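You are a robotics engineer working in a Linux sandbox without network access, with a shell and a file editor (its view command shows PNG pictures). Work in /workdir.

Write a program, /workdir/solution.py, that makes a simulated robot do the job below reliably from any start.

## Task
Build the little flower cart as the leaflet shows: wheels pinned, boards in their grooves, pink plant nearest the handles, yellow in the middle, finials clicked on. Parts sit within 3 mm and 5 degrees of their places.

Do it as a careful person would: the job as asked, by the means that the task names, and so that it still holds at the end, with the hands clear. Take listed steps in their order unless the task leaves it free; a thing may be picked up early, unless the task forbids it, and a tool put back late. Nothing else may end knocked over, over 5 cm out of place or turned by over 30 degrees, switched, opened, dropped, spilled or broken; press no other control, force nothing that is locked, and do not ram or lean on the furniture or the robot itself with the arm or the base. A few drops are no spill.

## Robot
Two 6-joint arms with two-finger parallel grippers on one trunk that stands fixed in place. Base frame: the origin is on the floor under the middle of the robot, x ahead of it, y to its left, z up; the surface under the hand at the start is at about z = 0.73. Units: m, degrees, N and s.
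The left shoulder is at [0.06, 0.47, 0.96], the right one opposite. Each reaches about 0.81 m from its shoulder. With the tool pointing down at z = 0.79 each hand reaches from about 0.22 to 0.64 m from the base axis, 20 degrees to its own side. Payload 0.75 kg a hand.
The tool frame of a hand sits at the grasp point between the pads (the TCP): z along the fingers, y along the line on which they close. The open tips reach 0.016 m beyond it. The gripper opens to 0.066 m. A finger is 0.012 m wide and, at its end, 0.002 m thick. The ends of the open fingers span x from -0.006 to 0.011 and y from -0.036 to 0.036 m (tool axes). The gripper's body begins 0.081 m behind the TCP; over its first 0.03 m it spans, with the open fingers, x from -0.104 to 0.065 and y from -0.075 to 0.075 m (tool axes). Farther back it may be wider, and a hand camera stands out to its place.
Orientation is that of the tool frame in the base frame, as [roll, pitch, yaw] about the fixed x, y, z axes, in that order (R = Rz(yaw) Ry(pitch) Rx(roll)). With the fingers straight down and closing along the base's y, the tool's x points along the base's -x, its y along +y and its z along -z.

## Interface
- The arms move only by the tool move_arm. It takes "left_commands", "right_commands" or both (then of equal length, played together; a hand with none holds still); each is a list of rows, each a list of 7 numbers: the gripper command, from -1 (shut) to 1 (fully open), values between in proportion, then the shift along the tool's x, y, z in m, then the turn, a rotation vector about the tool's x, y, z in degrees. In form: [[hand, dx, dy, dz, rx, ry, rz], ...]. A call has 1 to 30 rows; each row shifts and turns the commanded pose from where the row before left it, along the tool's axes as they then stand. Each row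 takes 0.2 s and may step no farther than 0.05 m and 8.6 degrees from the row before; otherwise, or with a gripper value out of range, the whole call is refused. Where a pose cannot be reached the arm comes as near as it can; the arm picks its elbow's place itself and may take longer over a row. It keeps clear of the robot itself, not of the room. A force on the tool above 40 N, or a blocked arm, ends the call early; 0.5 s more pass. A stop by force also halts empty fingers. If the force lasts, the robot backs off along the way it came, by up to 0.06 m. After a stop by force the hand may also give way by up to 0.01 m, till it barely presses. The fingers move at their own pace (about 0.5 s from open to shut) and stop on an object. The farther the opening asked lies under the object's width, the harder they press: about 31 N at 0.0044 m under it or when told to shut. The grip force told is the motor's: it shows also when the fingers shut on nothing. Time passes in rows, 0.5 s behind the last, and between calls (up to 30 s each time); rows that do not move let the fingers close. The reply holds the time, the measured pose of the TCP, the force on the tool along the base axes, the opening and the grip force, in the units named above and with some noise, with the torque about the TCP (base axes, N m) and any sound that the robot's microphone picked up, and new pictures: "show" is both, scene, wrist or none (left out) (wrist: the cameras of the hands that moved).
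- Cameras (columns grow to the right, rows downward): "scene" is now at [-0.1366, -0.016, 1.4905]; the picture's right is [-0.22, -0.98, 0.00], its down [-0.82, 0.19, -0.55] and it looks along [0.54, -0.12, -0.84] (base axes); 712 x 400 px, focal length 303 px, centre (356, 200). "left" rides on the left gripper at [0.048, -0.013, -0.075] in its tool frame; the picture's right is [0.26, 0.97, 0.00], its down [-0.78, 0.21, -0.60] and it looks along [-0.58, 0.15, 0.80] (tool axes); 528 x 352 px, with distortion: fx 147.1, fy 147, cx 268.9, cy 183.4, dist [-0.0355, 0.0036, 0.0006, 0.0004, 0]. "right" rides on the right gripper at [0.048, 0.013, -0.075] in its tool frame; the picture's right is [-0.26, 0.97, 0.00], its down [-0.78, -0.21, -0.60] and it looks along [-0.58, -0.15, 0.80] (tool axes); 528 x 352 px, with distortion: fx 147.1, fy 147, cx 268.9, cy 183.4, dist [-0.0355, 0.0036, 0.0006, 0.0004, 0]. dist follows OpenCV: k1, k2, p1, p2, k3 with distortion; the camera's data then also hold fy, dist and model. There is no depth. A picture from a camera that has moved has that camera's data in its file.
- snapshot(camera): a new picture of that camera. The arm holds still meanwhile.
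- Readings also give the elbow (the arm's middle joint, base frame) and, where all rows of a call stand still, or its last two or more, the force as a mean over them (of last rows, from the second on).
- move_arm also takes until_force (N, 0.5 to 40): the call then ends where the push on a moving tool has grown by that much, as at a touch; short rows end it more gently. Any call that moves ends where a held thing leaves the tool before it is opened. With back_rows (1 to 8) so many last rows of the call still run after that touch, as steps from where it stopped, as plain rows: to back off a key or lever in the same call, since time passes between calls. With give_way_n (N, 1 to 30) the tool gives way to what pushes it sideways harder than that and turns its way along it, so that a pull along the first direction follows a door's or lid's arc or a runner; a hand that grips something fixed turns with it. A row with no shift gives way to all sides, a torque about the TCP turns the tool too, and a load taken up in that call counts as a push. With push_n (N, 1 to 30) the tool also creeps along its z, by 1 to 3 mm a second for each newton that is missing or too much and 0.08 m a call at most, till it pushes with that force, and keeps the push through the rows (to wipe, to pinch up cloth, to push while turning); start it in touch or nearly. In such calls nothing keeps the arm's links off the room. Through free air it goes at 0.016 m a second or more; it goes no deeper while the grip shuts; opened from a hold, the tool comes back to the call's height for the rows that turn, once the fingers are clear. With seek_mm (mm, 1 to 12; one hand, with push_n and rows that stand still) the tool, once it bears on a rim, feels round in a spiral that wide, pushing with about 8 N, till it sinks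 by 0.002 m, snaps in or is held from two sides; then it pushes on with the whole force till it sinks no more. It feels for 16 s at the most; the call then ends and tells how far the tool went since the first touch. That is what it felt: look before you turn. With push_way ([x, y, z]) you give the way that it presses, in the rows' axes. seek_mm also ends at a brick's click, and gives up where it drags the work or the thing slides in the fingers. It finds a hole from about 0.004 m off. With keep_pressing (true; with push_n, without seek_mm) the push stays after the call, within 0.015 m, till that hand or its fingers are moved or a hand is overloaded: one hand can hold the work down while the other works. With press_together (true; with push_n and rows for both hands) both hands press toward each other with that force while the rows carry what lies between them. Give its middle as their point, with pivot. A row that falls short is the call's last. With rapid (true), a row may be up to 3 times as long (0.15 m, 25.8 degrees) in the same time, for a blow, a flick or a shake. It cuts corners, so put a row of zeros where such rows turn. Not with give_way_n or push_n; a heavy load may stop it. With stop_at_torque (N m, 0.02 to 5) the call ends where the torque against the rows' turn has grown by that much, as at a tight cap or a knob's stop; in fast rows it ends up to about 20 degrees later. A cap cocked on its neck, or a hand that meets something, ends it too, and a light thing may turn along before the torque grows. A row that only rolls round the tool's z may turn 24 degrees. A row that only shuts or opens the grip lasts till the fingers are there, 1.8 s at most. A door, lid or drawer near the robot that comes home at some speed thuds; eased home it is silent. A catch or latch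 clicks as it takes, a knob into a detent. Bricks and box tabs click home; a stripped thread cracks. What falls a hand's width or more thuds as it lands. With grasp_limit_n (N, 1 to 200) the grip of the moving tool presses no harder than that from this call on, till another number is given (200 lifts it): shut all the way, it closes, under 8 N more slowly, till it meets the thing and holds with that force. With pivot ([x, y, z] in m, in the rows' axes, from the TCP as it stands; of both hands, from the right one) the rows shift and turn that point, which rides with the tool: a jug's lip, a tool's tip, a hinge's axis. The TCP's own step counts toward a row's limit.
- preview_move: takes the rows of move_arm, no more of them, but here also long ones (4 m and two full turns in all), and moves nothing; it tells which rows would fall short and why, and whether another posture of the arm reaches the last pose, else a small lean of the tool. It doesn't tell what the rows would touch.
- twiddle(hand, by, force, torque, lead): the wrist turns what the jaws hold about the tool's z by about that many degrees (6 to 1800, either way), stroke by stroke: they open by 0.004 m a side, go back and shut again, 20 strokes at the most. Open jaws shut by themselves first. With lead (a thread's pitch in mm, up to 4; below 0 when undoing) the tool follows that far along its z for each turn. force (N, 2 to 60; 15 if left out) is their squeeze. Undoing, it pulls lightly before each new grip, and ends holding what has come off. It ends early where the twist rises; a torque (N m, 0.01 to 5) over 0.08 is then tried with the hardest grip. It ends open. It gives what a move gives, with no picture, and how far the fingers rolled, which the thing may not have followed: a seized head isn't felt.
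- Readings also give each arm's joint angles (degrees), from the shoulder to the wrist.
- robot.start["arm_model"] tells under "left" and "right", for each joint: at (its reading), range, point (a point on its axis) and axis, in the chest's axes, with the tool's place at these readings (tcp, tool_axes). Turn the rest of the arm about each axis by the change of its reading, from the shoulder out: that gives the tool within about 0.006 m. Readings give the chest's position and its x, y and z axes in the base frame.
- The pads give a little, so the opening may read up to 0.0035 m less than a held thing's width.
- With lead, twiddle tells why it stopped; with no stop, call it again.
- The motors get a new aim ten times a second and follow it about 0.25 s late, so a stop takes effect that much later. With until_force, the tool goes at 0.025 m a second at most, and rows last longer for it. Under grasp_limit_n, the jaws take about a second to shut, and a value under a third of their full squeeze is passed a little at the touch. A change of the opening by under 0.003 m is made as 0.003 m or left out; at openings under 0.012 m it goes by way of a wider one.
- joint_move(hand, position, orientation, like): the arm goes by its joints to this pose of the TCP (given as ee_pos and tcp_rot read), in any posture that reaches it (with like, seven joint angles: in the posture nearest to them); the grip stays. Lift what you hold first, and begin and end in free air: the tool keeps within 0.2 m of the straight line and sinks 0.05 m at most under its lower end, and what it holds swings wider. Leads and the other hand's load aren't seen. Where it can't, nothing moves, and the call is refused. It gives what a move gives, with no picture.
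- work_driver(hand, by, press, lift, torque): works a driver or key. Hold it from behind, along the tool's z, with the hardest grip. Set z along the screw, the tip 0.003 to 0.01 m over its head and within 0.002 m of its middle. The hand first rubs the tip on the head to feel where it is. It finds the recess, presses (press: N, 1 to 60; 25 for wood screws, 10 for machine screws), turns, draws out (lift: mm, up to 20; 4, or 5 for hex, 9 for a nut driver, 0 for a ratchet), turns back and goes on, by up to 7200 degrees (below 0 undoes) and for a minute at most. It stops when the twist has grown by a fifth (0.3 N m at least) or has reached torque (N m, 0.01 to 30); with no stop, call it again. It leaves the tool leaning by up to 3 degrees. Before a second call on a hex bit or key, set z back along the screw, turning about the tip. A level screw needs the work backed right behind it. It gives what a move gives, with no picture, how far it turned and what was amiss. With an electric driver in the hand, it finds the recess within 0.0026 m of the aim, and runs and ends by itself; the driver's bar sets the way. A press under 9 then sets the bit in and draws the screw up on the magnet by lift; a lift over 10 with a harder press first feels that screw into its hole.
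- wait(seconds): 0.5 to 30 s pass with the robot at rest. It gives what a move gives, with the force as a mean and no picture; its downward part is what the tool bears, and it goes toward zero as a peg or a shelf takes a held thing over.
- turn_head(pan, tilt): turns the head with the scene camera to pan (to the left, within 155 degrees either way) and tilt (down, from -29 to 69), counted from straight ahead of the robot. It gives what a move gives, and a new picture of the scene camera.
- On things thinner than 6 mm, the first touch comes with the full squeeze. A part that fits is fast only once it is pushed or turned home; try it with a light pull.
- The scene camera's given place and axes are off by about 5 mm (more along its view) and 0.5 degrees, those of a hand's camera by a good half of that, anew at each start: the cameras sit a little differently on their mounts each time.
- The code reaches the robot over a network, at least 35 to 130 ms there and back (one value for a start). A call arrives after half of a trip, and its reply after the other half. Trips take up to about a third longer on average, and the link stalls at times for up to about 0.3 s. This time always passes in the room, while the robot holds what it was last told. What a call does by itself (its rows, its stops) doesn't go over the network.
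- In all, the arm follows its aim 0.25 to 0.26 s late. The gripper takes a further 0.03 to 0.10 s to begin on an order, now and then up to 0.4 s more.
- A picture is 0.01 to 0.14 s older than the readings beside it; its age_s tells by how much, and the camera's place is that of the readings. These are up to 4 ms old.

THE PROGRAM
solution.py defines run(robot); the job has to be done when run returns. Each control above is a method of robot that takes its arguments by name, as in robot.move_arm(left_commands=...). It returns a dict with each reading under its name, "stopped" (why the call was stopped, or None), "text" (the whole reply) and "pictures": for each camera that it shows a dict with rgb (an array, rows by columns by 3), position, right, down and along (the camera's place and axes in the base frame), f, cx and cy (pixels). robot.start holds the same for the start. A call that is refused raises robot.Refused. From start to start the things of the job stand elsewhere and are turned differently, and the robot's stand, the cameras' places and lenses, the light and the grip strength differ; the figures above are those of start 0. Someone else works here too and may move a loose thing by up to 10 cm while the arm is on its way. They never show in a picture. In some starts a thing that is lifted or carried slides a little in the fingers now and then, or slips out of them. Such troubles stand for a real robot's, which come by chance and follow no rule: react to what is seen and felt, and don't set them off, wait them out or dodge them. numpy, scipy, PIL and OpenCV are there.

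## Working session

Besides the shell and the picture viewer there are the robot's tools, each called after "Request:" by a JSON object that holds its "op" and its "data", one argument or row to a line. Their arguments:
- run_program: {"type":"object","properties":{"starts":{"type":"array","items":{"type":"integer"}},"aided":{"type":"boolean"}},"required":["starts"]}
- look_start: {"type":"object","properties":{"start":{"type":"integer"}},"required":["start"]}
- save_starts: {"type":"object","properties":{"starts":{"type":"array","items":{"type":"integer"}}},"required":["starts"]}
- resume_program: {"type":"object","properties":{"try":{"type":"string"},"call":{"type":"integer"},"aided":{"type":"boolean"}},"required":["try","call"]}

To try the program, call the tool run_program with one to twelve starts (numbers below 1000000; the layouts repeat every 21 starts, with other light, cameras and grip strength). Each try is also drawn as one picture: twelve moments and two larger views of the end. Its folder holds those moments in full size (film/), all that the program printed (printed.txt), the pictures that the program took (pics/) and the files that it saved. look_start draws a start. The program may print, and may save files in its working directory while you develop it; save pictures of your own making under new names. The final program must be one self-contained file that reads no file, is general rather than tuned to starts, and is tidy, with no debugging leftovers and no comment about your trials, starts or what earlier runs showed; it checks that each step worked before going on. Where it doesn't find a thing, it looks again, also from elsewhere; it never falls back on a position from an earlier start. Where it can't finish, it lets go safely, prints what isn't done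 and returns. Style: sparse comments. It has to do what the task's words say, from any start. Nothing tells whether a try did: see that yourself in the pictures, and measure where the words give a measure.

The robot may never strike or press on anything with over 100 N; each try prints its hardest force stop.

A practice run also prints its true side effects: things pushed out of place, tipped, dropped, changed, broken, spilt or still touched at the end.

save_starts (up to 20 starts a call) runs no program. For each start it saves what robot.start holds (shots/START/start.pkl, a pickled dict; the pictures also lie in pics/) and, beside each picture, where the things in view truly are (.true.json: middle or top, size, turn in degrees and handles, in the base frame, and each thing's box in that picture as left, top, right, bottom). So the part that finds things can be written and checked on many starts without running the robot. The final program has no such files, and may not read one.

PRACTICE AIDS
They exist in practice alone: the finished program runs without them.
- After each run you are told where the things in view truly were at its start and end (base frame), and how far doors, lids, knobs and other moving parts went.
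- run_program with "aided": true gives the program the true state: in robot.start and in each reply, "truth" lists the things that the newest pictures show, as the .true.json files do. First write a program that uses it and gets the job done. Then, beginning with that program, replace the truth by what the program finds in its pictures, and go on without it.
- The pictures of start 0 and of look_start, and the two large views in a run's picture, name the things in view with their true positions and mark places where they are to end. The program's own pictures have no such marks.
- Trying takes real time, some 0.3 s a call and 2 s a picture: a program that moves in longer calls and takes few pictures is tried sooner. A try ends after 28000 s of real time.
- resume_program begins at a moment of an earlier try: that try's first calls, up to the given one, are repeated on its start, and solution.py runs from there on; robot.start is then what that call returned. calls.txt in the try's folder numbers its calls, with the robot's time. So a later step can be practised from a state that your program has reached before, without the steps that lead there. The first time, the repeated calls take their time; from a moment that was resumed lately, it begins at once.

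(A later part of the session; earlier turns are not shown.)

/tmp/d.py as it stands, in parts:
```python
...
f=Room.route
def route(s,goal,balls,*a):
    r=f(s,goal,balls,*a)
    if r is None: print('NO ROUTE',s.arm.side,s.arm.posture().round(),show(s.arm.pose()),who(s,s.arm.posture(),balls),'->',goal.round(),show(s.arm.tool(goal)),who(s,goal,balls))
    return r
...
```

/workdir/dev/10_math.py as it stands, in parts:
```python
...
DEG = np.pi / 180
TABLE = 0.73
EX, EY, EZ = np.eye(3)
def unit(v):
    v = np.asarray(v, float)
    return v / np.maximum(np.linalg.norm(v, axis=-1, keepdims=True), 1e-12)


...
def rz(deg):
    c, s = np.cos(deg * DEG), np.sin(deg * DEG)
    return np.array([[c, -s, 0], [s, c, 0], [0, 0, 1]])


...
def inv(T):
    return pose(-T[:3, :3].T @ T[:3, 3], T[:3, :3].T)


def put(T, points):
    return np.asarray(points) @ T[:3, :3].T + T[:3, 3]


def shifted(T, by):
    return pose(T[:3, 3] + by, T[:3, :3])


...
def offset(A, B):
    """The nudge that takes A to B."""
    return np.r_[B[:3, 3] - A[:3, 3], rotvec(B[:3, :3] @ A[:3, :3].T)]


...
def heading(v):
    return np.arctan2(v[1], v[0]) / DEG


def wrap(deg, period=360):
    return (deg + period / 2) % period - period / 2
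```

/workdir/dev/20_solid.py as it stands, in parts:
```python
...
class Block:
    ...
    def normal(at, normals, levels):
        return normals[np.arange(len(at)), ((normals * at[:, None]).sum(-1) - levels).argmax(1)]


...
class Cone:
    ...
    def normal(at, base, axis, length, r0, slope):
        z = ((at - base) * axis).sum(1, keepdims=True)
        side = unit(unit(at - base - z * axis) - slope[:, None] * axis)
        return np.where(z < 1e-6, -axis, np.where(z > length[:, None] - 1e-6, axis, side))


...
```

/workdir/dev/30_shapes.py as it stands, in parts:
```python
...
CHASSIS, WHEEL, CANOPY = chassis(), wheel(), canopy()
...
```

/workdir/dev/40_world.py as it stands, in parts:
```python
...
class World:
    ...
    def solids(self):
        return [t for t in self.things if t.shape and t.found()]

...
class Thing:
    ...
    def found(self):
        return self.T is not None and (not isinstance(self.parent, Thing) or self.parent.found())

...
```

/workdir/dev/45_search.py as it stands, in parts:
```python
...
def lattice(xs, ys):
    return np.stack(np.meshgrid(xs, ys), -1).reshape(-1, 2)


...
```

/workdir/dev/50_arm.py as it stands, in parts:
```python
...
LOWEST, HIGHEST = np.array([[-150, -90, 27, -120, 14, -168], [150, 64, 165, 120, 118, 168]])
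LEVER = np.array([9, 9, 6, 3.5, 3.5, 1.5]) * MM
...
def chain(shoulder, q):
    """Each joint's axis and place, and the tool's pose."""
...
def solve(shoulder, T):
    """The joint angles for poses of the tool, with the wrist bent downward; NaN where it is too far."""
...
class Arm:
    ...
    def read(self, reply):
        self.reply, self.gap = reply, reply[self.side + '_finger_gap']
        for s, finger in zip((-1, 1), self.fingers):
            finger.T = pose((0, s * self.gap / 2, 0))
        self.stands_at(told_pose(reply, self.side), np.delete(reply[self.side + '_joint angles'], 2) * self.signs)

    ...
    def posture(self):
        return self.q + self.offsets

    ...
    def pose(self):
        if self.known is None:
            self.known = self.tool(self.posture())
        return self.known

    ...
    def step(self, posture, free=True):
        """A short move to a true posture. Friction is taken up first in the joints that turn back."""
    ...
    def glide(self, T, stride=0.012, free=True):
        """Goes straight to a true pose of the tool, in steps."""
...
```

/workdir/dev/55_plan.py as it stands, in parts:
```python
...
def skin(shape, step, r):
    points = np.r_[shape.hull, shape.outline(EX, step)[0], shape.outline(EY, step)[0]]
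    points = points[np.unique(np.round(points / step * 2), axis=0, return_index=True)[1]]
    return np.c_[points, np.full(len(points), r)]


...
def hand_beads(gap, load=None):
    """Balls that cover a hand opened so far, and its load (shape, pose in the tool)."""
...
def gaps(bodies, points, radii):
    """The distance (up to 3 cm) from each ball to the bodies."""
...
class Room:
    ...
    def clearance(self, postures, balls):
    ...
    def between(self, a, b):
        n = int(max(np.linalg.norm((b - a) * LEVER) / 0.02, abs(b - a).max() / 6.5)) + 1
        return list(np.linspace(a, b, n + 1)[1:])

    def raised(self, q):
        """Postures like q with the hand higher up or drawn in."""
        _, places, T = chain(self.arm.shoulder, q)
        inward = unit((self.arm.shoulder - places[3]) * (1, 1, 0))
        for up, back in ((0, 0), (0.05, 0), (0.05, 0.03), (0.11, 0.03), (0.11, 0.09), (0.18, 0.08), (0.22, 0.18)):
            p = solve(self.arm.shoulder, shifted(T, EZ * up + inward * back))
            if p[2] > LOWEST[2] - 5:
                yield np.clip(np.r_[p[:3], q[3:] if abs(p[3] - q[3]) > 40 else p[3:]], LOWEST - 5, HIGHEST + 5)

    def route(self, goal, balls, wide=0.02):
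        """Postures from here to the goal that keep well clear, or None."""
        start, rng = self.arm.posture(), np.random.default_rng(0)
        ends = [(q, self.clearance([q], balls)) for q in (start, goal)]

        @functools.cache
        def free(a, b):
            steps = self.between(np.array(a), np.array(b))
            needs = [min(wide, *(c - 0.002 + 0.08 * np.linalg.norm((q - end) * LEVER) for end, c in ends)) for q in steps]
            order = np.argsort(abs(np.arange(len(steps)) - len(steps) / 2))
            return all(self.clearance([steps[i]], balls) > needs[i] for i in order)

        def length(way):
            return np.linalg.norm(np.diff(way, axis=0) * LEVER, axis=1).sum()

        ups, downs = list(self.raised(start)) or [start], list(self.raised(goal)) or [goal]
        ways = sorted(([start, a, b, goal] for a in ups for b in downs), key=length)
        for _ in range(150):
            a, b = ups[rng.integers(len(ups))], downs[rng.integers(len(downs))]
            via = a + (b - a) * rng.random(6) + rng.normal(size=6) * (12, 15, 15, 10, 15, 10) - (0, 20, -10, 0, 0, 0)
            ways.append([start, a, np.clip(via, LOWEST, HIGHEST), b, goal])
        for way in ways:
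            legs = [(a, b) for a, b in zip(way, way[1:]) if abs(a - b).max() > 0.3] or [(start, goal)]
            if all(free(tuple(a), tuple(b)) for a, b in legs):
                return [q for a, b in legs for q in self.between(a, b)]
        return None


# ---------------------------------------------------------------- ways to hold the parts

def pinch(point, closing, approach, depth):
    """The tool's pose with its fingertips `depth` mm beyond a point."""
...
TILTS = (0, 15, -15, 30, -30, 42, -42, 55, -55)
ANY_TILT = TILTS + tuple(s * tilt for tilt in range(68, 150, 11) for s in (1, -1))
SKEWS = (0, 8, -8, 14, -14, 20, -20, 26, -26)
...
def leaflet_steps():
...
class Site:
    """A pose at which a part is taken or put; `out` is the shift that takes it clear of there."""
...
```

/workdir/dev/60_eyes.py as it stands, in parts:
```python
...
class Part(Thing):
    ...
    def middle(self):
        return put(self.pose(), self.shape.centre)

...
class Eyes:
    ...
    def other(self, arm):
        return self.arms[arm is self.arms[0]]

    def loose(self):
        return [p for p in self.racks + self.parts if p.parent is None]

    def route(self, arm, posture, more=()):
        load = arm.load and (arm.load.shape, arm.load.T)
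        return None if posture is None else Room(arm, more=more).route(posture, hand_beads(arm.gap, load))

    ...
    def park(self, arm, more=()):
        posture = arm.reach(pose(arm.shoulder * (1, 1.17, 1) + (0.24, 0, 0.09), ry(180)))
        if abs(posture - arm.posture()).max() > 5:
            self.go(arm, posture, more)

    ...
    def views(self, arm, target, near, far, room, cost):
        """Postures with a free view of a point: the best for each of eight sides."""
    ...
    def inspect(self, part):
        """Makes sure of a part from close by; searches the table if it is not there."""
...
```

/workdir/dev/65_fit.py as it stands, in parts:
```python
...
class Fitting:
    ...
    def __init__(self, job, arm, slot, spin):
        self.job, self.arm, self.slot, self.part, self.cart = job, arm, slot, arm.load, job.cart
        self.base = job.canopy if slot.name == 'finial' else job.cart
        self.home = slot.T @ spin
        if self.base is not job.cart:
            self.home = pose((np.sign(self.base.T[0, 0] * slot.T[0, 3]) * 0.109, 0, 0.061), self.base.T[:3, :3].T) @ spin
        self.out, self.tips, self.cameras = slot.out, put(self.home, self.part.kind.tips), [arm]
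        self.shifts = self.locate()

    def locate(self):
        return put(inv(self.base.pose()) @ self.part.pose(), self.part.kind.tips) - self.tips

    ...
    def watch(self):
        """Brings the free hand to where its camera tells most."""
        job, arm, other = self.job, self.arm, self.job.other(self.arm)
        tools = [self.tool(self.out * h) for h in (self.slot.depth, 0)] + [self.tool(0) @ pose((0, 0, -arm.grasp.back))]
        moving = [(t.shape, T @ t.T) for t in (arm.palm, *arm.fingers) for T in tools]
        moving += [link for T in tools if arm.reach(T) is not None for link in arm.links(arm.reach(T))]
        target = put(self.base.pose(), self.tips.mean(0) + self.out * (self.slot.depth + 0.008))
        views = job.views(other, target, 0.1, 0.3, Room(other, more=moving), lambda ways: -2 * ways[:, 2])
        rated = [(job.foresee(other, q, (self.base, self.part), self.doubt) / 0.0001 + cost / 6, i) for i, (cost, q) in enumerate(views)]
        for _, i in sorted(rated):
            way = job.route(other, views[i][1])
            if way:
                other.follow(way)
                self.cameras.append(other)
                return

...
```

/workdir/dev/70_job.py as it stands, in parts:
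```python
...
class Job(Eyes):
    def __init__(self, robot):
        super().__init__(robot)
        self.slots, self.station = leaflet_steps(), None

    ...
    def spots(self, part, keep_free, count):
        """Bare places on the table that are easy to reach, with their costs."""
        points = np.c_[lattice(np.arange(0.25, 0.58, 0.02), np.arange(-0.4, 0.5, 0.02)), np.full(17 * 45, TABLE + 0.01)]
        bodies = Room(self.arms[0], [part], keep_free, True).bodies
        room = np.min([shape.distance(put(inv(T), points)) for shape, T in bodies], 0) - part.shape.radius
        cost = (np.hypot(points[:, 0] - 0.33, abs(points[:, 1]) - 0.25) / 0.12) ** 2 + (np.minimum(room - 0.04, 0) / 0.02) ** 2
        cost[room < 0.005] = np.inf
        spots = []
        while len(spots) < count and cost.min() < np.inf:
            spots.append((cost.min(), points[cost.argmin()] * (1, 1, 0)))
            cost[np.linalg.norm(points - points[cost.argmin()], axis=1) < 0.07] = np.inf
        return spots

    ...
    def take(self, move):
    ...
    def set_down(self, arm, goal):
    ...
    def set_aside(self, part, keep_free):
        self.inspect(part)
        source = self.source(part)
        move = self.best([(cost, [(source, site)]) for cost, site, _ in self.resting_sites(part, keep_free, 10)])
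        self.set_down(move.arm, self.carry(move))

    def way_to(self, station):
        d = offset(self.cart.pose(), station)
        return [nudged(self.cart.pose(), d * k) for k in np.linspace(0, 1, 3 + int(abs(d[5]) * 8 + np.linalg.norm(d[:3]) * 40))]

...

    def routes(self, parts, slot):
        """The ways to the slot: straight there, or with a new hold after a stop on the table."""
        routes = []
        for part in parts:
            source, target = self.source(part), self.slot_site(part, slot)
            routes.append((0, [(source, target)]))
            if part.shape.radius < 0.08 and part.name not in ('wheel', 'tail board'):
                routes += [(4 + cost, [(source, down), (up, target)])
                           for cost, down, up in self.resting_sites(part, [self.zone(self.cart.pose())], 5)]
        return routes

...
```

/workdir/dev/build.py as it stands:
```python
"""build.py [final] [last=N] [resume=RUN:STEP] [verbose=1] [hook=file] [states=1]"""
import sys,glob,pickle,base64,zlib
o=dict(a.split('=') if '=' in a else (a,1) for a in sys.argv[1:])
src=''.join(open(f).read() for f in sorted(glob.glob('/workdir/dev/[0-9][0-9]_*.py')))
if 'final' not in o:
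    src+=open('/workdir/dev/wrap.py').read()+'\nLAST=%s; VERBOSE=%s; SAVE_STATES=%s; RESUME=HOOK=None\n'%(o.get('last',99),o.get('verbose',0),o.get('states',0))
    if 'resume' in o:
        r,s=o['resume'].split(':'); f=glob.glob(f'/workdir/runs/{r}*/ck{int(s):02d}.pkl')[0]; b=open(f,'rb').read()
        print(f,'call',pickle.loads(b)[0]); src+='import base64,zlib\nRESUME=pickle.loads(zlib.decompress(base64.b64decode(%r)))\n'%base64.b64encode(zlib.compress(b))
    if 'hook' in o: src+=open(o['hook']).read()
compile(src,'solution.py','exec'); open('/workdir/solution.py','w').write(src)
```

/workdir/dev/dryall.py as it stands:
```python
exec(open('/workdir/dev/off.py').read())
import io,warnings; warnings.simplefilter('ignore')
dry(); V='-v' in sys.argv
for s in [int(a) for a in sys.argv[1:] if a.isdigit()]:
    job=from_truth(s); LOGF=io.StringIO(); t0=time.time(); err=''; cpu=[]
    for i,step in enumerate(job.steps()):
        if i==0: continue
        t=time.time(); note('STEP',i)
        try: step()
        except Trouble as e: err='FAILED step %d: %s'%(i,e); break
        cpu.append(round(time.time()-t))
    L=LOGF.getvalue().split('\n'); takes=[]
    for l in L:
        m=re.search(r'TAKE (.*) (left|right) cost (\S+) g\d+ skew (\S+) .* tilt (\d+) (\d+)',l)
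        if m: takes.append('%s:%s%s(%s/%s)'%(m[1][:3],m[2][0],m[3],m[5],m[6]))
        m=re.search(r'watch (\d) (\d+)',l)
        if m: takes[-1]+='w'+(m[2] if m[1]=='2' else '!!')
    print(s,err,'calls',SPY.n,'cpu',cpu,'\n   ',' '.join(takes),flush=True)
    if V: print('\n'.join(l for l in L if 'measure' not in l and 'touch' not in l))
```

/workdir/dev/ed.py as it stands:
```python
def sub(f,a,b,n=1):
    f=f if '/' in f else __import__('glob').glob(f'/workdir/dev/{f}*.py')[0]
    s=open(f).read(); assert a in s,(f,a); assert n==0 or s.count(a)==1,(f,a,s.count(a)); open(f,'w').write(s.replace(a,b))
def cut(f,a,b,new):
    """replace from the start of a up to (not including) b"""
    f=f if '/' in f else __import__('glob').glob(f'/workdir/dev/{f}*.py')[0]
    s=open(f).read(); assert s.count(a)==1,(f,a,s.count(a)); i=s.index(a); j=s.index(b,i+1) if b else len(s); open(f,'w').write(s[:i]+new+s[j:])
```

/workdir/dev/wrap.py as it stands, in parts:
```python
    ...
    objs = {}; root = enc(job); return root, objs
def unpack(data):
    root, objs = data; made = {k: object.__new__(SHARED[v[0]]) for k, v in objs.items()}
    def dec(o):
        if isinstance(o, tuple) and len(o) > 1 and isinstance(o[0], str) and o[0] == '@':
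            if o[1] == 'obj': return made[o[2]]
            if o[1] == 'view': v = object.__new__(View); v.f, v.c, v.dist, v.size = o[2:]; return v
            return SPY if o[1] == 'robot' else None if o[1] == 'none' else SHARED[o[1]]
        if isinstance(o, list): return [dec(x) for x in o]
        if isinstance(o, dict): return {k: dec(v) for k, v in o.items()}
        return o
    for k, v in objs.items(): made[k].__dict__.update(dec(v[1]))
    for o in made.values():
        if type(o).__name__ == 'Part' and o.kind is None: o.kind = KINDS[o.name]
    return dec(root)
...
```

```bash
cd /workdir && cat > /tmp/e.py <<'EOF'
exec(open('/workdir/dev/ed.py').read())
cut('55',"    def raised(","\n\n# -----",'''    def raised(self, q):
        """Postures like q with the hand backed off, higher up or drawn in."""
        _, places, T = chain(self.arm.shoulder, q)
        inward = unit((self.arm.shoulder - places[3]) * (1, 1, 0))
        shifts = [EZ * up + inward * back for up, back in ((0.05, 0), (0.05, 0.03), (0.11, 0.03), (0.11, 0.09), (0.18, 0.08), (0.22, 0.18))]
        for by in shifts + [-0.05 * T[:3, 2], 0.08 * inward]:
            p = solve(self.arm.shoulder, shifted(T, by))
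            if p[2] > LOWEST[2] - 5:
                yield np.clip(np.r_[p[:3], q[3:] if abs(p[3] - q[3]) > 40 else p[3:]], LOWEST - 5, HIGHEST + 5)

    def route(self, goal, balls, effort):
        """Postures from here to the goal that keep well clear, or None. Trees are grown from both ends till they meet."""
        ends, rng = (self.arm.posture(), goal), np.random.default_rng(0)
        gap = [self.clearance([q], balls) for q in ends]

        def far(a, b):
            return np.linalg.norm((a - b) * LEVER)

        def free(a, b):
            steps = self.between(a, b)
            return all(self.clearance([q], balls) > min(0.02, *(g - 0.002 + 0.08 * far(q, end) for end, g in zip(ends, gap)))
                       for _, q in sorted(enumerate(steps), key=lambda step: (step[0] * 0.618 + 0.5) % 1))

        trees = [[[end]] + [[end, q] for q in self.raised(end) if free(end, q)] for end in ends]
        pairs = sorted(itertools.product(*trees), key=lambda pair: sum(map(far, pair[0] + pair[1][:0:-1], pair[0][1:] + pair[1][::-1])))
        for i in range(effort):
            for out, back in pairs:
                if free(out[-1], back[-1]):
                    way, postures = out + back[::-1], []
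                    while len(way) > 1:
                        k = next(k for k in range(len(way) - 1, 0, -1) if k == 1 or free(way[0], way[k]))
                        postures, way = postures + self.between(way[0], way[k]), way[k:]
                    return postures
            mine, others, pairs = trees[i % 2], trees[1 - i % 2], []
            twig = mine[int(len(mine) * rng.random() ** 0.6)]
            q = twig[-1] + rng.random() * (rng.normal(size=6) * (12, 12, 18, 20, 18, 30) + (0, -10, 5, 0, 0, 0) + 0.2 * (ends[1 - i % 2] - twig[-1]))
            q = np.clip(q, LOWEST, HIGHEST)
            if chain(self.arm.shoulder, q)[1][3, 0] > 0.1 and free(twig[-1], q):
                mine.append(twig + [q])
                pairs = [(mine[-1], min(others, key=lambda other: far(other[-1], q)))[::1 - 2 * (i % 2)]]
        return None
''')
sub('60',"def route(self, arm, posture, more=()):","def route(self, arm, posture, more=(), effort=1500):")
sub('60',"hand_beads(arm.gap, load))","hand_beads(arm.gap, load), effort)")
sub('65',"way = job.route(other, views[i][1])","way = job.route(other, views[i][1], moving, 60)")
sub('65',"        self.shifts = self.locate()\n\n    def run","        self.shifts = self.locate()\n        job.park(job.other(self.arm))\n\n    def run")
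cut('70',"    def way_to(","    def routes(",'''    def cart_ways(self, station):
        """Ways for the chassis to the station, turning either way round, early, late or all along."""
        T = self.cart.pose()
        d, turning = offset(T, station)[:3], wrap(heading(station[:3, 0]) - heading(T[:3, 0]))
        for by, early in itertools.product((turning, turning - 360 * np.sign(turning)), (1, 0.3, 3)):
            if abs(by) < 215:
                steps = np.linspace(0, 1, 3 + int(abs(by) / 7 + np.linalg.norm(d) * 40))
                yield abs(by) * DEG + (early != 1) / 4, [pose(T[:3, 3] + d * k ** early, rz(by * k) @ T[:3, :3]) for k in steps]

    def choose_station(self):
        """The way, past the racks and the canopy, to where both hands can work on the cart."""
        fixed = [(t.shape, t.pose()) for t in self.world.solids()
                 if t.shape.radius > 0.09 and t.parent is None and t is not self.cart]
        outline, zone, best = skin(CHASSIS, 0.03, 0)[:, :3], skin(self.zone(None)[0], 0.03, 0)[:, :3], (np.inf, None)
        for x, y, yaw in itertools.product((0.35, 0.365, 0.38), (0, -0.01, 0.01, -0.02, 0.02, -0.04), (-90, -80, -100, -70, -110)):
            T = pose((x, y, TABLE), rz(yaw))
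            for cost, way in self.cart_ways(T):
                cost += ((x - 0.35) / 0.02) ** 2 + (y / 0.025) ** 2 + ((yaw + 90) / 12) ** 2
                if cost < best[0]:
                    points = np.concatenate([put(U, outline) for U in way[1:]] + [put(T, zone)])
                    cost += (max(0.012 - gaps(fixed, points, 0).min(), 0) / 0.004) ** 2
                    best = min(best, (cost, way), key=lambda option: option[0])
        return best[1]

    def bring_cart(self):
        """Sets aside what stands in the way and shifts the chassis, just above the table, to where it is built."""
        self.inspect(self.cart)
        way = self.choose_station()
        keep_free = [(CHASSIS, T) for T in way] + [self.zone(way[-1])]
        for part in self.loose():
            if part.found() and part.shape.radius < 0.09 and gaps(keep_free, part.middle()[None], part.shape.radius)[0] < 0.005:
                self.set_aside(part, keep_free)
        turning = sum(abs(offset(A, B)[5]) for A, B in zip(way, way[1:]))
        for leg in np.array_split(np.array(way[1:]), 1 + int(turning / DEG / 105)):
            lift = EZ * 0.005
            move = self.best([(0, [(Site(self.cart, self.cart.pose(), lift, True), Site(self.cart, leg[-1], lift))])])
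            self.take(move)
            for T in leg:
                move.arm.glide(shifted(T, lift) @ inv(self.cart.T), 0.02)
            self.set_down(move.arm, leg[-1])

''')
sub('70',"self.slots, self.station = leaflet_steps(), None","self.slots = leaflet_steps()")
sub('70',"""        cost = (np.hypot(points[:, 0] - 0.33, abs(points[:, 1]) - 0.25) / 0.12) ** 2 + (np.minimum(room - 0.04, 0) / 0.02) ** 2
""","""        cost = np.min([(np.linalg.norm(points[:, :2] - best, axis=1) / 0.12) ** 2 for best in ((0.33, 0.25), (0.33, -0.25), (0.22, 0))], 0)
        cost += (np.minimum(room - 0.04, 0) / 0.02) ** 2
""")
sub('70',"lattice(np.arange(0.25, 0.58, 0.02), np.arange(-0.4, 0.5, 0.02)), np.full(17 * 45, TABLE + 0.01)]","lattice(np.arange(24, 58, 2), np.arange(-40, 50, 2)) / 100, np.full(17 * 45, TABLE + 0.01)]")
sub('70',"[self.zone(self.cart.pose())], 5)]","[self.zone(self.cart.pose())], 8)]")
sub('55',"ANY_TILT = TILTS + tuple(s * tilt for tilt in range(68, 150, 11) for s in (1, -1))","ANY_TILT = [*range(-64, 65, 8), *(s * tilt for tilt in range(72, 150, 10) for s in (1, -1))]")
EOF
python /tmp/e.py; sed -i 's/def route(s,goal,balls,\*a):/def route(s,goal,balls,*a):/' /tmp/d.py
export OMP_NUM_THREADS=1 OPENBLAS_NUM_THREADS=1; (timeout 550 python dev/dryall.py 0 2 4 5 6 7 8 10 > /tmp/d0.txt 2>&1 &  timeout 550 python dev/dryall.py 12 14 15 16 17 18 19 > /tmp/d1.txt 2>&1; wait); cat /tmp/d0.txt /tmp/d1.txt
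```

```text
0  calls 1179 cpu [2, 1, 1, 3, 4, 3, 3, 4, 3, 4, 3, 2, 2, 3, 3, 5] 
    cha:l0.2(0/0) cha:r0.3(0/0) whe:r0.1(0/0) whe:r0.6(8/10) lin:r0.5(16/16)w186 lin:r3.5(24/24)w154 tai:l0.7(0/0)w176 sid:l0.2(0/0)w205 sid:l0.2(0/0)w194 pin:r0.2(15/15)w176 yel:r0.0(0/0)w122 pur:r0.0(0/0)w143 pol:r0.8(30/30)w169 pol:r0.0(0/0)w146 can:l0.8(17/15)w176 fin:l2.0(25/56)w156 fin:l5.1(42/41) fin:l1.7(33/48)w153
2  calls 1170 cpu [2, 1, 1, 3, 4, 3, 3, 4, 2, 4, 2, 2, 2, 3, 2, 4] 
    pin:r0.0(0/0) cha:l0.4(0/0) whe:r0.1(0/0) whe:r0.6(8/10) lin:r0.5(16/16)w186 lin:r3.5(24/24)w154 tai:l0.7(0/0)w176 sid:l0.2(0/0)w205 sid:l0.3(0/0)w194 pin:r0.4(15/15)w176 yel:r0.0(0/0)w122 pur:r0.1(0/0)w143 pol:r0.8(30/30)w169 pol:r0.0(0/0)w146 can:l3.2(20/15)w174 fin:l1.8(41/40)w130 fin:l0.3(1/1) fin:l1.7(41/40)w153
4  calls 1061 cpu [1, 1, 1, 3, 4, 3, 3, 4, 1, 3, 2, 2, 2, 3, 2, 2] 
    cha:r0.2(0/0) whe:r0.2(10/0) whe:r1.6(17/10) lin:r0.6(16/16)w186 lin:r4.4(48/48)w127 tai:l0.7(0/0)w176 sid:l0.2(0/0)w205 sid:l0.2(0/0)w194 pin:l1.4(30/30) yel:r0.0(0/0)w191 pur:r0.0(0/0)w143 pol:r0.9(30/30)w154 pol:r0.0(0/0)w132 can:l0.3(15/15)w176 fin:l1.9(41/40)w130 fin:l2.1(25/56)w134
5 FAILED step 16: no hand can get at the finial calls 1194 cpu [3, 1, 2, 2, 3, 2, 2, 3, 2, 3, 2, 2, 2, 3, 2] 
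    pin:l0.0(0/0) pur:r1.2(30/30) lin:r0.4(2/2) cha:l0.1(0/0) whe:r1.4(17/0) pol:r0.2(15/15) whe:r3.0(36/10) lin:r1.4(32/32)w146 lin:r5.2(26/64)w125 tai:l0.7(0/0)w176 sid:l0.2(0/0)w205 sid:l0.2(0/0)w194 pin:l0.0(0/0)w147 yel:r0.0(0/0)w191 pur:r0.0(0/0)w143 pol:r0.8(30/30)w154 pol:r0.0(0/0)w132 can:l1.5(17/15)w174 fin:l2.2(17/64)w144
6  calls 1201 cpu [3, 1, 1, 3, 3, 3, 2, 3, 3, 4, 3, 2, 2, 4, 3, 4] 
    pin:r0.0(0/0) pur:r0.0(0/0) cha:l0.2(0/0) whe:r0.3(10/0) whe:r1.8(17/10) lin:r0.4(16/16)w186 lin:r3.8(32/32)w154 tai:l0.7(0/0)w176 sid:l0.2(0/0)w205 sid:l0.2(0/0)w194 pin:r0.4(15/15)w176 yel:r0.0(0/0)w122 pur:r0.0(0/0)w143 pol:r0.8(30/30)w169 pol:r0.2(15/15)w147 can:l1.9(31/30)w186 fin:r1.9(25/56)w86 fin:l0.5(10/1) fin:l1.7(41/40)w153
7  calls 1213 cpu [3, 1, 1, 3, 4, 3, 3, 4, 2, 3, 3, 2, 2, 3, 3, 5] 
    pin:l0.0(0/0) pur:r0.0(0/0) cha:l0.4(15/15) whe:r0.2(0/0) whe:r0.7(8/10) lin:r0.4(16/16)w186 lin:r3.4(24/24)w154 tai:l0.7(0/0)w176 sid:l0.2(0/0)w205 sid:l0.3(0/0)w194 pin:l0.0(0/0)w147 yel:r0.0(0/0)w191 pur:r0.0(0/0)w143 pol:r0.8(30/30)w154 pol:r0.1(0/0)w132 can:l2.3(20/15)w176 fin:l1.7(41/40)w130 fin:l0.4(10/1) fin:l1.7(33/48)w153
8 FAILED step 14: no hand can get at the canopy calls 943 cpu [2, 1, 1, 3, 3, 3, 3, 4, 3, 4, 3, 2, 2] 
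    cha:l0.2(0/0) cha:r0.3(15/15) whe:r0.5(13/0) whe:r2.5(22/10) lin:r0.5(16/16)w186 lin:r4.2(48/48)w146 tai:l0.7(0/0)w176 sid:l0.2(0/0)w205 sid:l0.3(0/0)w194 pin:r0.2(15/15)w176 yel:r0.0(0/0)w122 pur:r0.0(0/0)w143 pol:r0.8(30/30)w169 pol:r0.2(0/0)w146
10 FAILED step 14: no hand can get at the canopy calls 978 cpu [2, 1, 1, 2, 4, 3, 3, 4, 3, 5, 3, 3, 2] 
    pin:r0.0(0/0) fin:l0.1(1/1) cha:l1.2(30/30) whe:r0.1(10/0) whe:r1.0(13/10) lin:r0.5(16/16)w186 lin:r4.0(32/32)w154 tai:l0.7(0/0)w176 sid:l0.2(0/0)w205 sid:l0.2(0/0)w194 pin:r0.5(15/15)w176 yel:r0.0(0/0)w122 pur:r0.0(0/0)w143 pol:r0.8(30/30)w169 pol:r0.0(0/0)w146
12  calls 1179 cpu [2, 1, 1, 3, 20, 3, 3, 4, 3, 4, 3, 2, 2, 4, 3, 2] 
    pur:r0.0(0/0) cha:l0.7(15/15) whe:r0.1(10/0) whe:r1.1(13/10) lin:r0.6(16/16)w186 lin:r3.9(56/34) lin:r5.3(42/48)w146 tai:l0.7(0/0)w176 sid:l0.1(0/0)w205 sid:l0.2(0/0)w194 pin:r0.3(15/15)w176 yel:r0.0(0/0)w122 pur:r0.0(0/0)w143 pol:r0.9(30/30)w169 pol:r0.0(0/0)w146 can:l1.3(30/30)w186 fin:l1.7(41/40)w130 fin:l1.7(41/40)w153
14  calls 1243 cpu [4, 1, 1, 2, 3, 2, 2, 3, 2, 3, 2, 2, 2, 3, 2, 4] 
    pin:r0.0(0/0) pur:r0.0(0/0) fin:l0.0(1/1) cha:l1.1(30/30) whe:r0.1(0/0) whe:r0.3(10/10) lin:r0.9(24/24)w155 lin:r5.8(26/64)w125 tai:l0.7(0/0)w176 sid:l0.2(0/0)w205 sid:l0.3(0/0)w194 pin:r0.4(15/15)w176 yel:r0.0(0/0)w122 pur:r0.0(0/0)w143 pol:r0.9(30/30)w169 pol:r0.0(0/0)w146 can:l3.2(20/15)w174 fin:l2.0(25/56)w133 fin:l0.3(10/1) fin:l1.7(33/48)w153
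15  calls 1210 cpu [4, 1, 1, 3, 4, 2, 2, 3, 2, 4, 2, 2, 2, 3, 2, 3] 
    pin:r0.0(0/0) pur:l0.5(15/15) fin:l0.1(1/1) cha:l1.1(30/30) whe:r0.1(0/0) whe:r0.3(10/10) lin:r0.5(16/16)w186 lin:r3.5(24/24)w154 tai:l0.7(0/0)w176 sid:l0.1(0/0)w205 sid:l0.2(0/0)w194 pin:r0.4(15/15)w176 yel:r0.0(0/0)w122 pur:l0.6(15/15)w136 pol:r0.9(30/30)w154 pol:r0.0(0/0)w132 can:l3.2(20/15)w174 fin:l1.7(41/40)w130 fin:l3.1(17/64)w95
16  calls 1081 cpu [1, 1, 1, 2, 3, 2, 2, 4, 3, 4, 3, 2, 2, 3, 2, 3] 
    cha:r0.2(0/0) whe:r0.1(0/0) whe:r0.3(0/10) lin:r0.9(24/24)w155 lin:r6.7(34/56)w131 tai:l0.7(0/0)w176 sid:l0.2(0/0)w205 sid:l0.3(0/0)w194 pin:r0.5(15/15)w176 yel:r0.0(0/0)w122 pur:r0.0(0/0)w143 pol:r0.9(30/30)w169 pol:r0.0(0/0)w146 can:l1.9(17/15)w174 fin:l1.9(25/56)w156 fin:l2.6(33/48)w153
17  calls 1134 cpu [2, 1, 1, 3, 4, 3, 3, 3, 2, 4, 3, 3, 2, 3, 3, 2] 
    pin:r0.0(0/0) cha:l1.1(30/30) whe:r0.1(0/0) whe:r0.6(8/10) lin:r0.5(16/16)w186 lin:r3.5(24/24)w154 tai:l0.6(0/0)w176 sid:l0.1(0/0)w205 sid:l0.2(0/0)w194 pin:r0.4(15/15)w176 yel:r0.0(0/0)w122 pur:r0.0(0/0)w143 pol:r0.8(30/30)w147 pol:r0.0(0/0)w146 can:l3.2(20/15)w174 fin:l1.8(41/40)w130 fin:l1.8(25/56)w212
18  calls 1118 cpu [2, 1, 1, 3, 3, 3, 2, 3, 3, 4, 3, 2, 2, 3, 3, 2] 
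    fin:l0.4(10/1) cha:l0.2(0/0) whe:r0.2(0/0) whe:r1.4(14/10) lin:r0.4(16/16)w186 lin:r3.5(24/24)w154 tai:l0.7(0/0)w176 sid:l0.2(0/0)w205 sid:l0.2(0/0)w194 pin:r0.3(15/15)w176 yel:r0.0(0/0)w122 pur:r0.0(0/0)w143 pol:r0.8(30/30)w169 pol:r0.2(15/15)w147 can:l1.2(17/15)w176 fin:l2.0(25/56)w133 fin:l2.1(17/64)w107
19  calls 1211 cpu [3, 1, 1, 3, 4, 2, 2, 3, 2, 4, 3, 2, 3, 4, 3, 5] 
    pur:r0.0(0/0) cha:l0.1(0/0) cha:r0.3(15/15) whe:r0.1(0/0) whe:r0.6(8/10) lin:r0.5(16/16)w186 lin:r3.5(24/24)w154 tai:l0.7(0/0)w176 sid:l0.2(0/0)w205 sid:l0.3(0/0)w194 pin:r0.4(15/15)w176 yel:r0.0(0/0)w122 pur:r0.0(0/0)w143 pol:r0.8(30/30)w169 pol:r0.0(0/0)w146 can:l3.2(20/15)w174 fin:l1.8(41/40)w130 fin:l1.8(31/31) fin:l1.7(33/48)w153
```

```bash
cd /workdir && sed -i 's/^def unpack(data):/def unpack(data):\n    SHARED.setdefault("Gmissing", None)/' dev/wrap.py && sed -i "s/else SHARED\[o\[1\]\]/else SHARED.get(o[1])/" dev/wrap.py && python dev/build.py resume=019:5 last=14 verbose=1
```

```text
/workdir/runs/019_start1/ck05.pkl call 352
```

Request:
{"op": "resume_program", "data": {
  "try": "019_start1",
  "call": 352,
  "aided": true
}}

```text
start 1: the program ran to its end; ended at 628 s after 121 calls; force stops 0; side effects: cart tailgate is still touched; picture: runs/020_start1/film.png
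truly, at the start (base frame, m): cart chassis middle [0.512, 0.028, 0.777], turned -90.0 degrees; side board middle [0.473, 0.294, 0.755], turned -88.0 degrees; side board middle [0.523, 0.296, 0.755], turned -88.0 degrees; tail board middle [0.573, 0.298, 0.755], turned -88.0 degrees; cart wheel middle [0.606, -0.206, 0.782], turned -112.0 degrees; canopy pole middle [0.565, -0.308, 0.813], turned -112.0 degrees; cart wheel middle [0.662, -0.229, 0.782], turned -112.0 degrees; canopy pole middle [0.62, -0.331, 0.813], turned -112.0 degrees; striped canopy middle [0.67, 0.185, 0.754], turned -90.0 degrees; pink potted plant middle [0.362, -0.104, 0.766], turned 44.0 degrees; yellow potted plant middle [0.32, -0.336, 0.766], turned 90.0 degrees; purple potted plant middle [0.324, -0.193, 0.766], turned -1.0 degrees; ball finial middle [0.388, 0.384, 0.739], turned 123.0 degrees
truly, at the end (base frame, m): cart chassis middle [0.347, 0.021, 0.777], turned -89.0 degrees; side board middle [0.473, 0.294, 0.755], turned -88.0 degrees; side board middle [0.523, 0.296, 0.755], turned -88.0 degrees; tail board middle [0.345, 0.088, 0.848], turned 1.0 degrees; cart wheel middle [0.286, -0.041, 0.768], turned -89.0 degrees; canopy pole middle [0.565, -0.308, 0.813], turned -113.0 degrees; cart wheel middle [0.41, -0.04, 0.768], turned -89.0 degrees; linch pin middle [0.429, -0.039, 0.774], turned 81.0 degrees; canopy pole middle [0.621, -0.331, 0.813], turned -113.0 degrees; striped canopy middle [0.67, 0.185, 0.754], turned -90.0 degrees; pink potted plant middle [0.392, -0.26, 0.766], turned 28.0 degrees; yellow potted plant middle [0.32, -0.336, 0.766], turned 90.0 degrees; purple potted plant middle [0.324, -0.193, 0.766], turned -1.0 degrees; ball finial middle [0.388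, 0.384, 0.739], turned 123.0 degrees; board rack middle [0.523, 0.296, 0.739], turned -88.0 degrees
failed in step 6 t('time', s.t)
                  ~~~~~~~~~~~~~~~~~~~~~~^^^^^
           ~~~~~~~~~~~~^^
Refused: it found no way there; nothing moved
```

```bash
cd /workdir; grep -v "glide\|  @" runs/020_start1/log.txt | cut -c1-150 | head -200
```

```text
#352 0s STEP 5 cpu 0
#352 0s TAKE linch pin right cost 4.3 g3 skew 0 [639.1 -290.3 756.9 | -0.0 -0.1 -113.3] tilt 40 40
#368 487s gap 10.5
#383 515s watch 2 153
#387 517s measure [[-0.8,-0.9,15.9]] doubt 1.55
#393 521s measure [[0.,-0.3,3.3]] doubt 1.08
#413 537s touch [[-0.4,0.3,-3.]] 
#424 545s touch [[-0.1,0.6,-19.2]] 
#439 566s RELEASED linch pin [[-0.1,0.4,0.1]] [39.9 81.2 45.1 | 0.1 -0.2 -130.0]
#439 566s STEP 6 cpu 7
#439 566s TAKE tail board left cost 0.7 g0 skew 0 [577.5 293.2 755.0 | 0.1 0.1 -88.2] tilt 0 0
#457 598s gap 4.9
#473 628s Traceback (most recent call last):
  File "solution.py", line 2102, in run
    step() if not hasattr(job, 'persist') else job.persist(step)
                                               ~~~~~~~~~~~^^^^^^
  File "solution.py", line 1972, in persist
    return step()
  File "solution.py", line 1952, in fill
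    return Fitting(self, move.arm, slot, move.turns[1]).run()
           ~~~~~~~~~~~~~~~~~~~~~~~~~~~~~~~~~~~~~~~~~~~~~~~~^^
  File "solution.py", line 1753, in run
    self.watch()
    ~~~~~~~~~~^^
  File "solution.py", line 2009, in g
    r = f(self, *a, **k); after(r, self, *a, **k); return r
  File "solution.py", line 1675, in watch
    other.follow(way)
    ~~~~~~~~~~~~^^^^^
  File "solution.py", line 1114, in follow
    self.step(postures[-1])
    ~~~~~~~~~^^^^^^^^^^^^^^
  File "solution.py", line 1095, in step
    self.order(target + self.servo.lag(target, way))
    ~~~~~~~~~~^^^^^^^^^^^^^^^^^^^^^^^^^^^^^^^^^^^^^^
  File "solution.py", line 1079, in order
    self.heed(self.robot.joint_move(hand=self.side, position=T[:3, 3].tolist(),
              ~~~~~~~~~~~~~~~~~~~~~^^^^^^^^^^^^^^^^^^^^^^^^^^^^^^^^^^^^^^^^^^^^
                                    orientation=Rotation.from_matrix(T[:3, :3]).as_euler('xyz', degrees=True).tolist(),
                                    ^^^^^^^^^^^^^^^^^^^^^^^^^^^^^^^^^^^^^^^^^^^^^^^^^^^^^^^^^^^^^^^^^^^^^^^^^^^^^^^^^^^
                                    like=np.insert(command * self.signs, 2, 0).tolist()))
                                    ^^^^^^^^^^^^^^^^^^^^^^^^^^^^^^^^^^^^^^^^^^^^^^^^^^^^
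  File "solution.py", line 1995, in call
    s.n += 1; r = getattr(s.robot, name)(**k); s.t = r.get('time', s.t)
                  ~~~~~~~~~~~~~~~~~~~~~~^^^^^
           ~~~~~~~~~~~~^^
Refused: it found no way there; nothing moved
```

```bash
cd /workdir && ls && ls dev && wc -l dev/*.py && ls tries 2>/dev/null | tail -5
```

```text
dev
layouts.txt
pics
runs
shots
solution.py
start0
10_math.py
20_solid.py
25_edges.py
30_shapes.py
40_world.py
45_search.py
50_arm.py
55_plan.py
60_eyes.py
65_fit.py
70_job.py
ba.py
ba0.pkl
ba1.pkl
ba2.pkl
base0.py
base1.py
build.py
cams0.pkl
dryall.py
ed.py
ident.py
kin.py
lay.py
lib.py
mont.py
off.py
old_edges.py
old_solid.py
ov.py
p0.py
plot.py
shapes0.py
stat.pkl
t1.py
t10.py
t2.py
t3.py
t4.py
t5.py
t6.py
t7.py
t8.py
t9.py
wrap.py
zoom.py
   107 dev/10_math.py
   279 dev/20_solid.py
   159 dev/25_edges.py
    80 dev/30_shapes.py
   108 dev/40_world.py
   172 dev/45_search.py
   235 dev/50_arm.py
   290 dev/55_plan.py
   200 dev/60_eyes.py
   132 dev/65_fit.py
   222 dev/70_job.py
    41 dev/ba.py
    33 dev/base0.py
    49 dev/base1.py
    11 dev/build.py
    19 dev/dryall.py
     7 dev/ed.py
    35 dev/ident.py
    40 dev/kin.py
     9 dev/lay.py
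    40 dev/lib.py
    12 dev/mont.py
    84 dev/off.py
   186 dev/old_edges.py
   228 dev/old_solid.py
    14 dev/ov.py
    15 dev/p0.py
    20 dev/plot.py
    71 dev/shapes0.py
     8 dev/t1.py
    20 dev/t10.py
    14 dev/t2.py
    14 dev/t3.py
    38 dev/t4.py
     9 dev/t5.py
    18 dev/t6.py
    46 dev/t7.py
    30 dev/t8.py
    47 dev/t9.py
   123 dev/wrap.py
    21 dev/zoom.py
  3286 total
```

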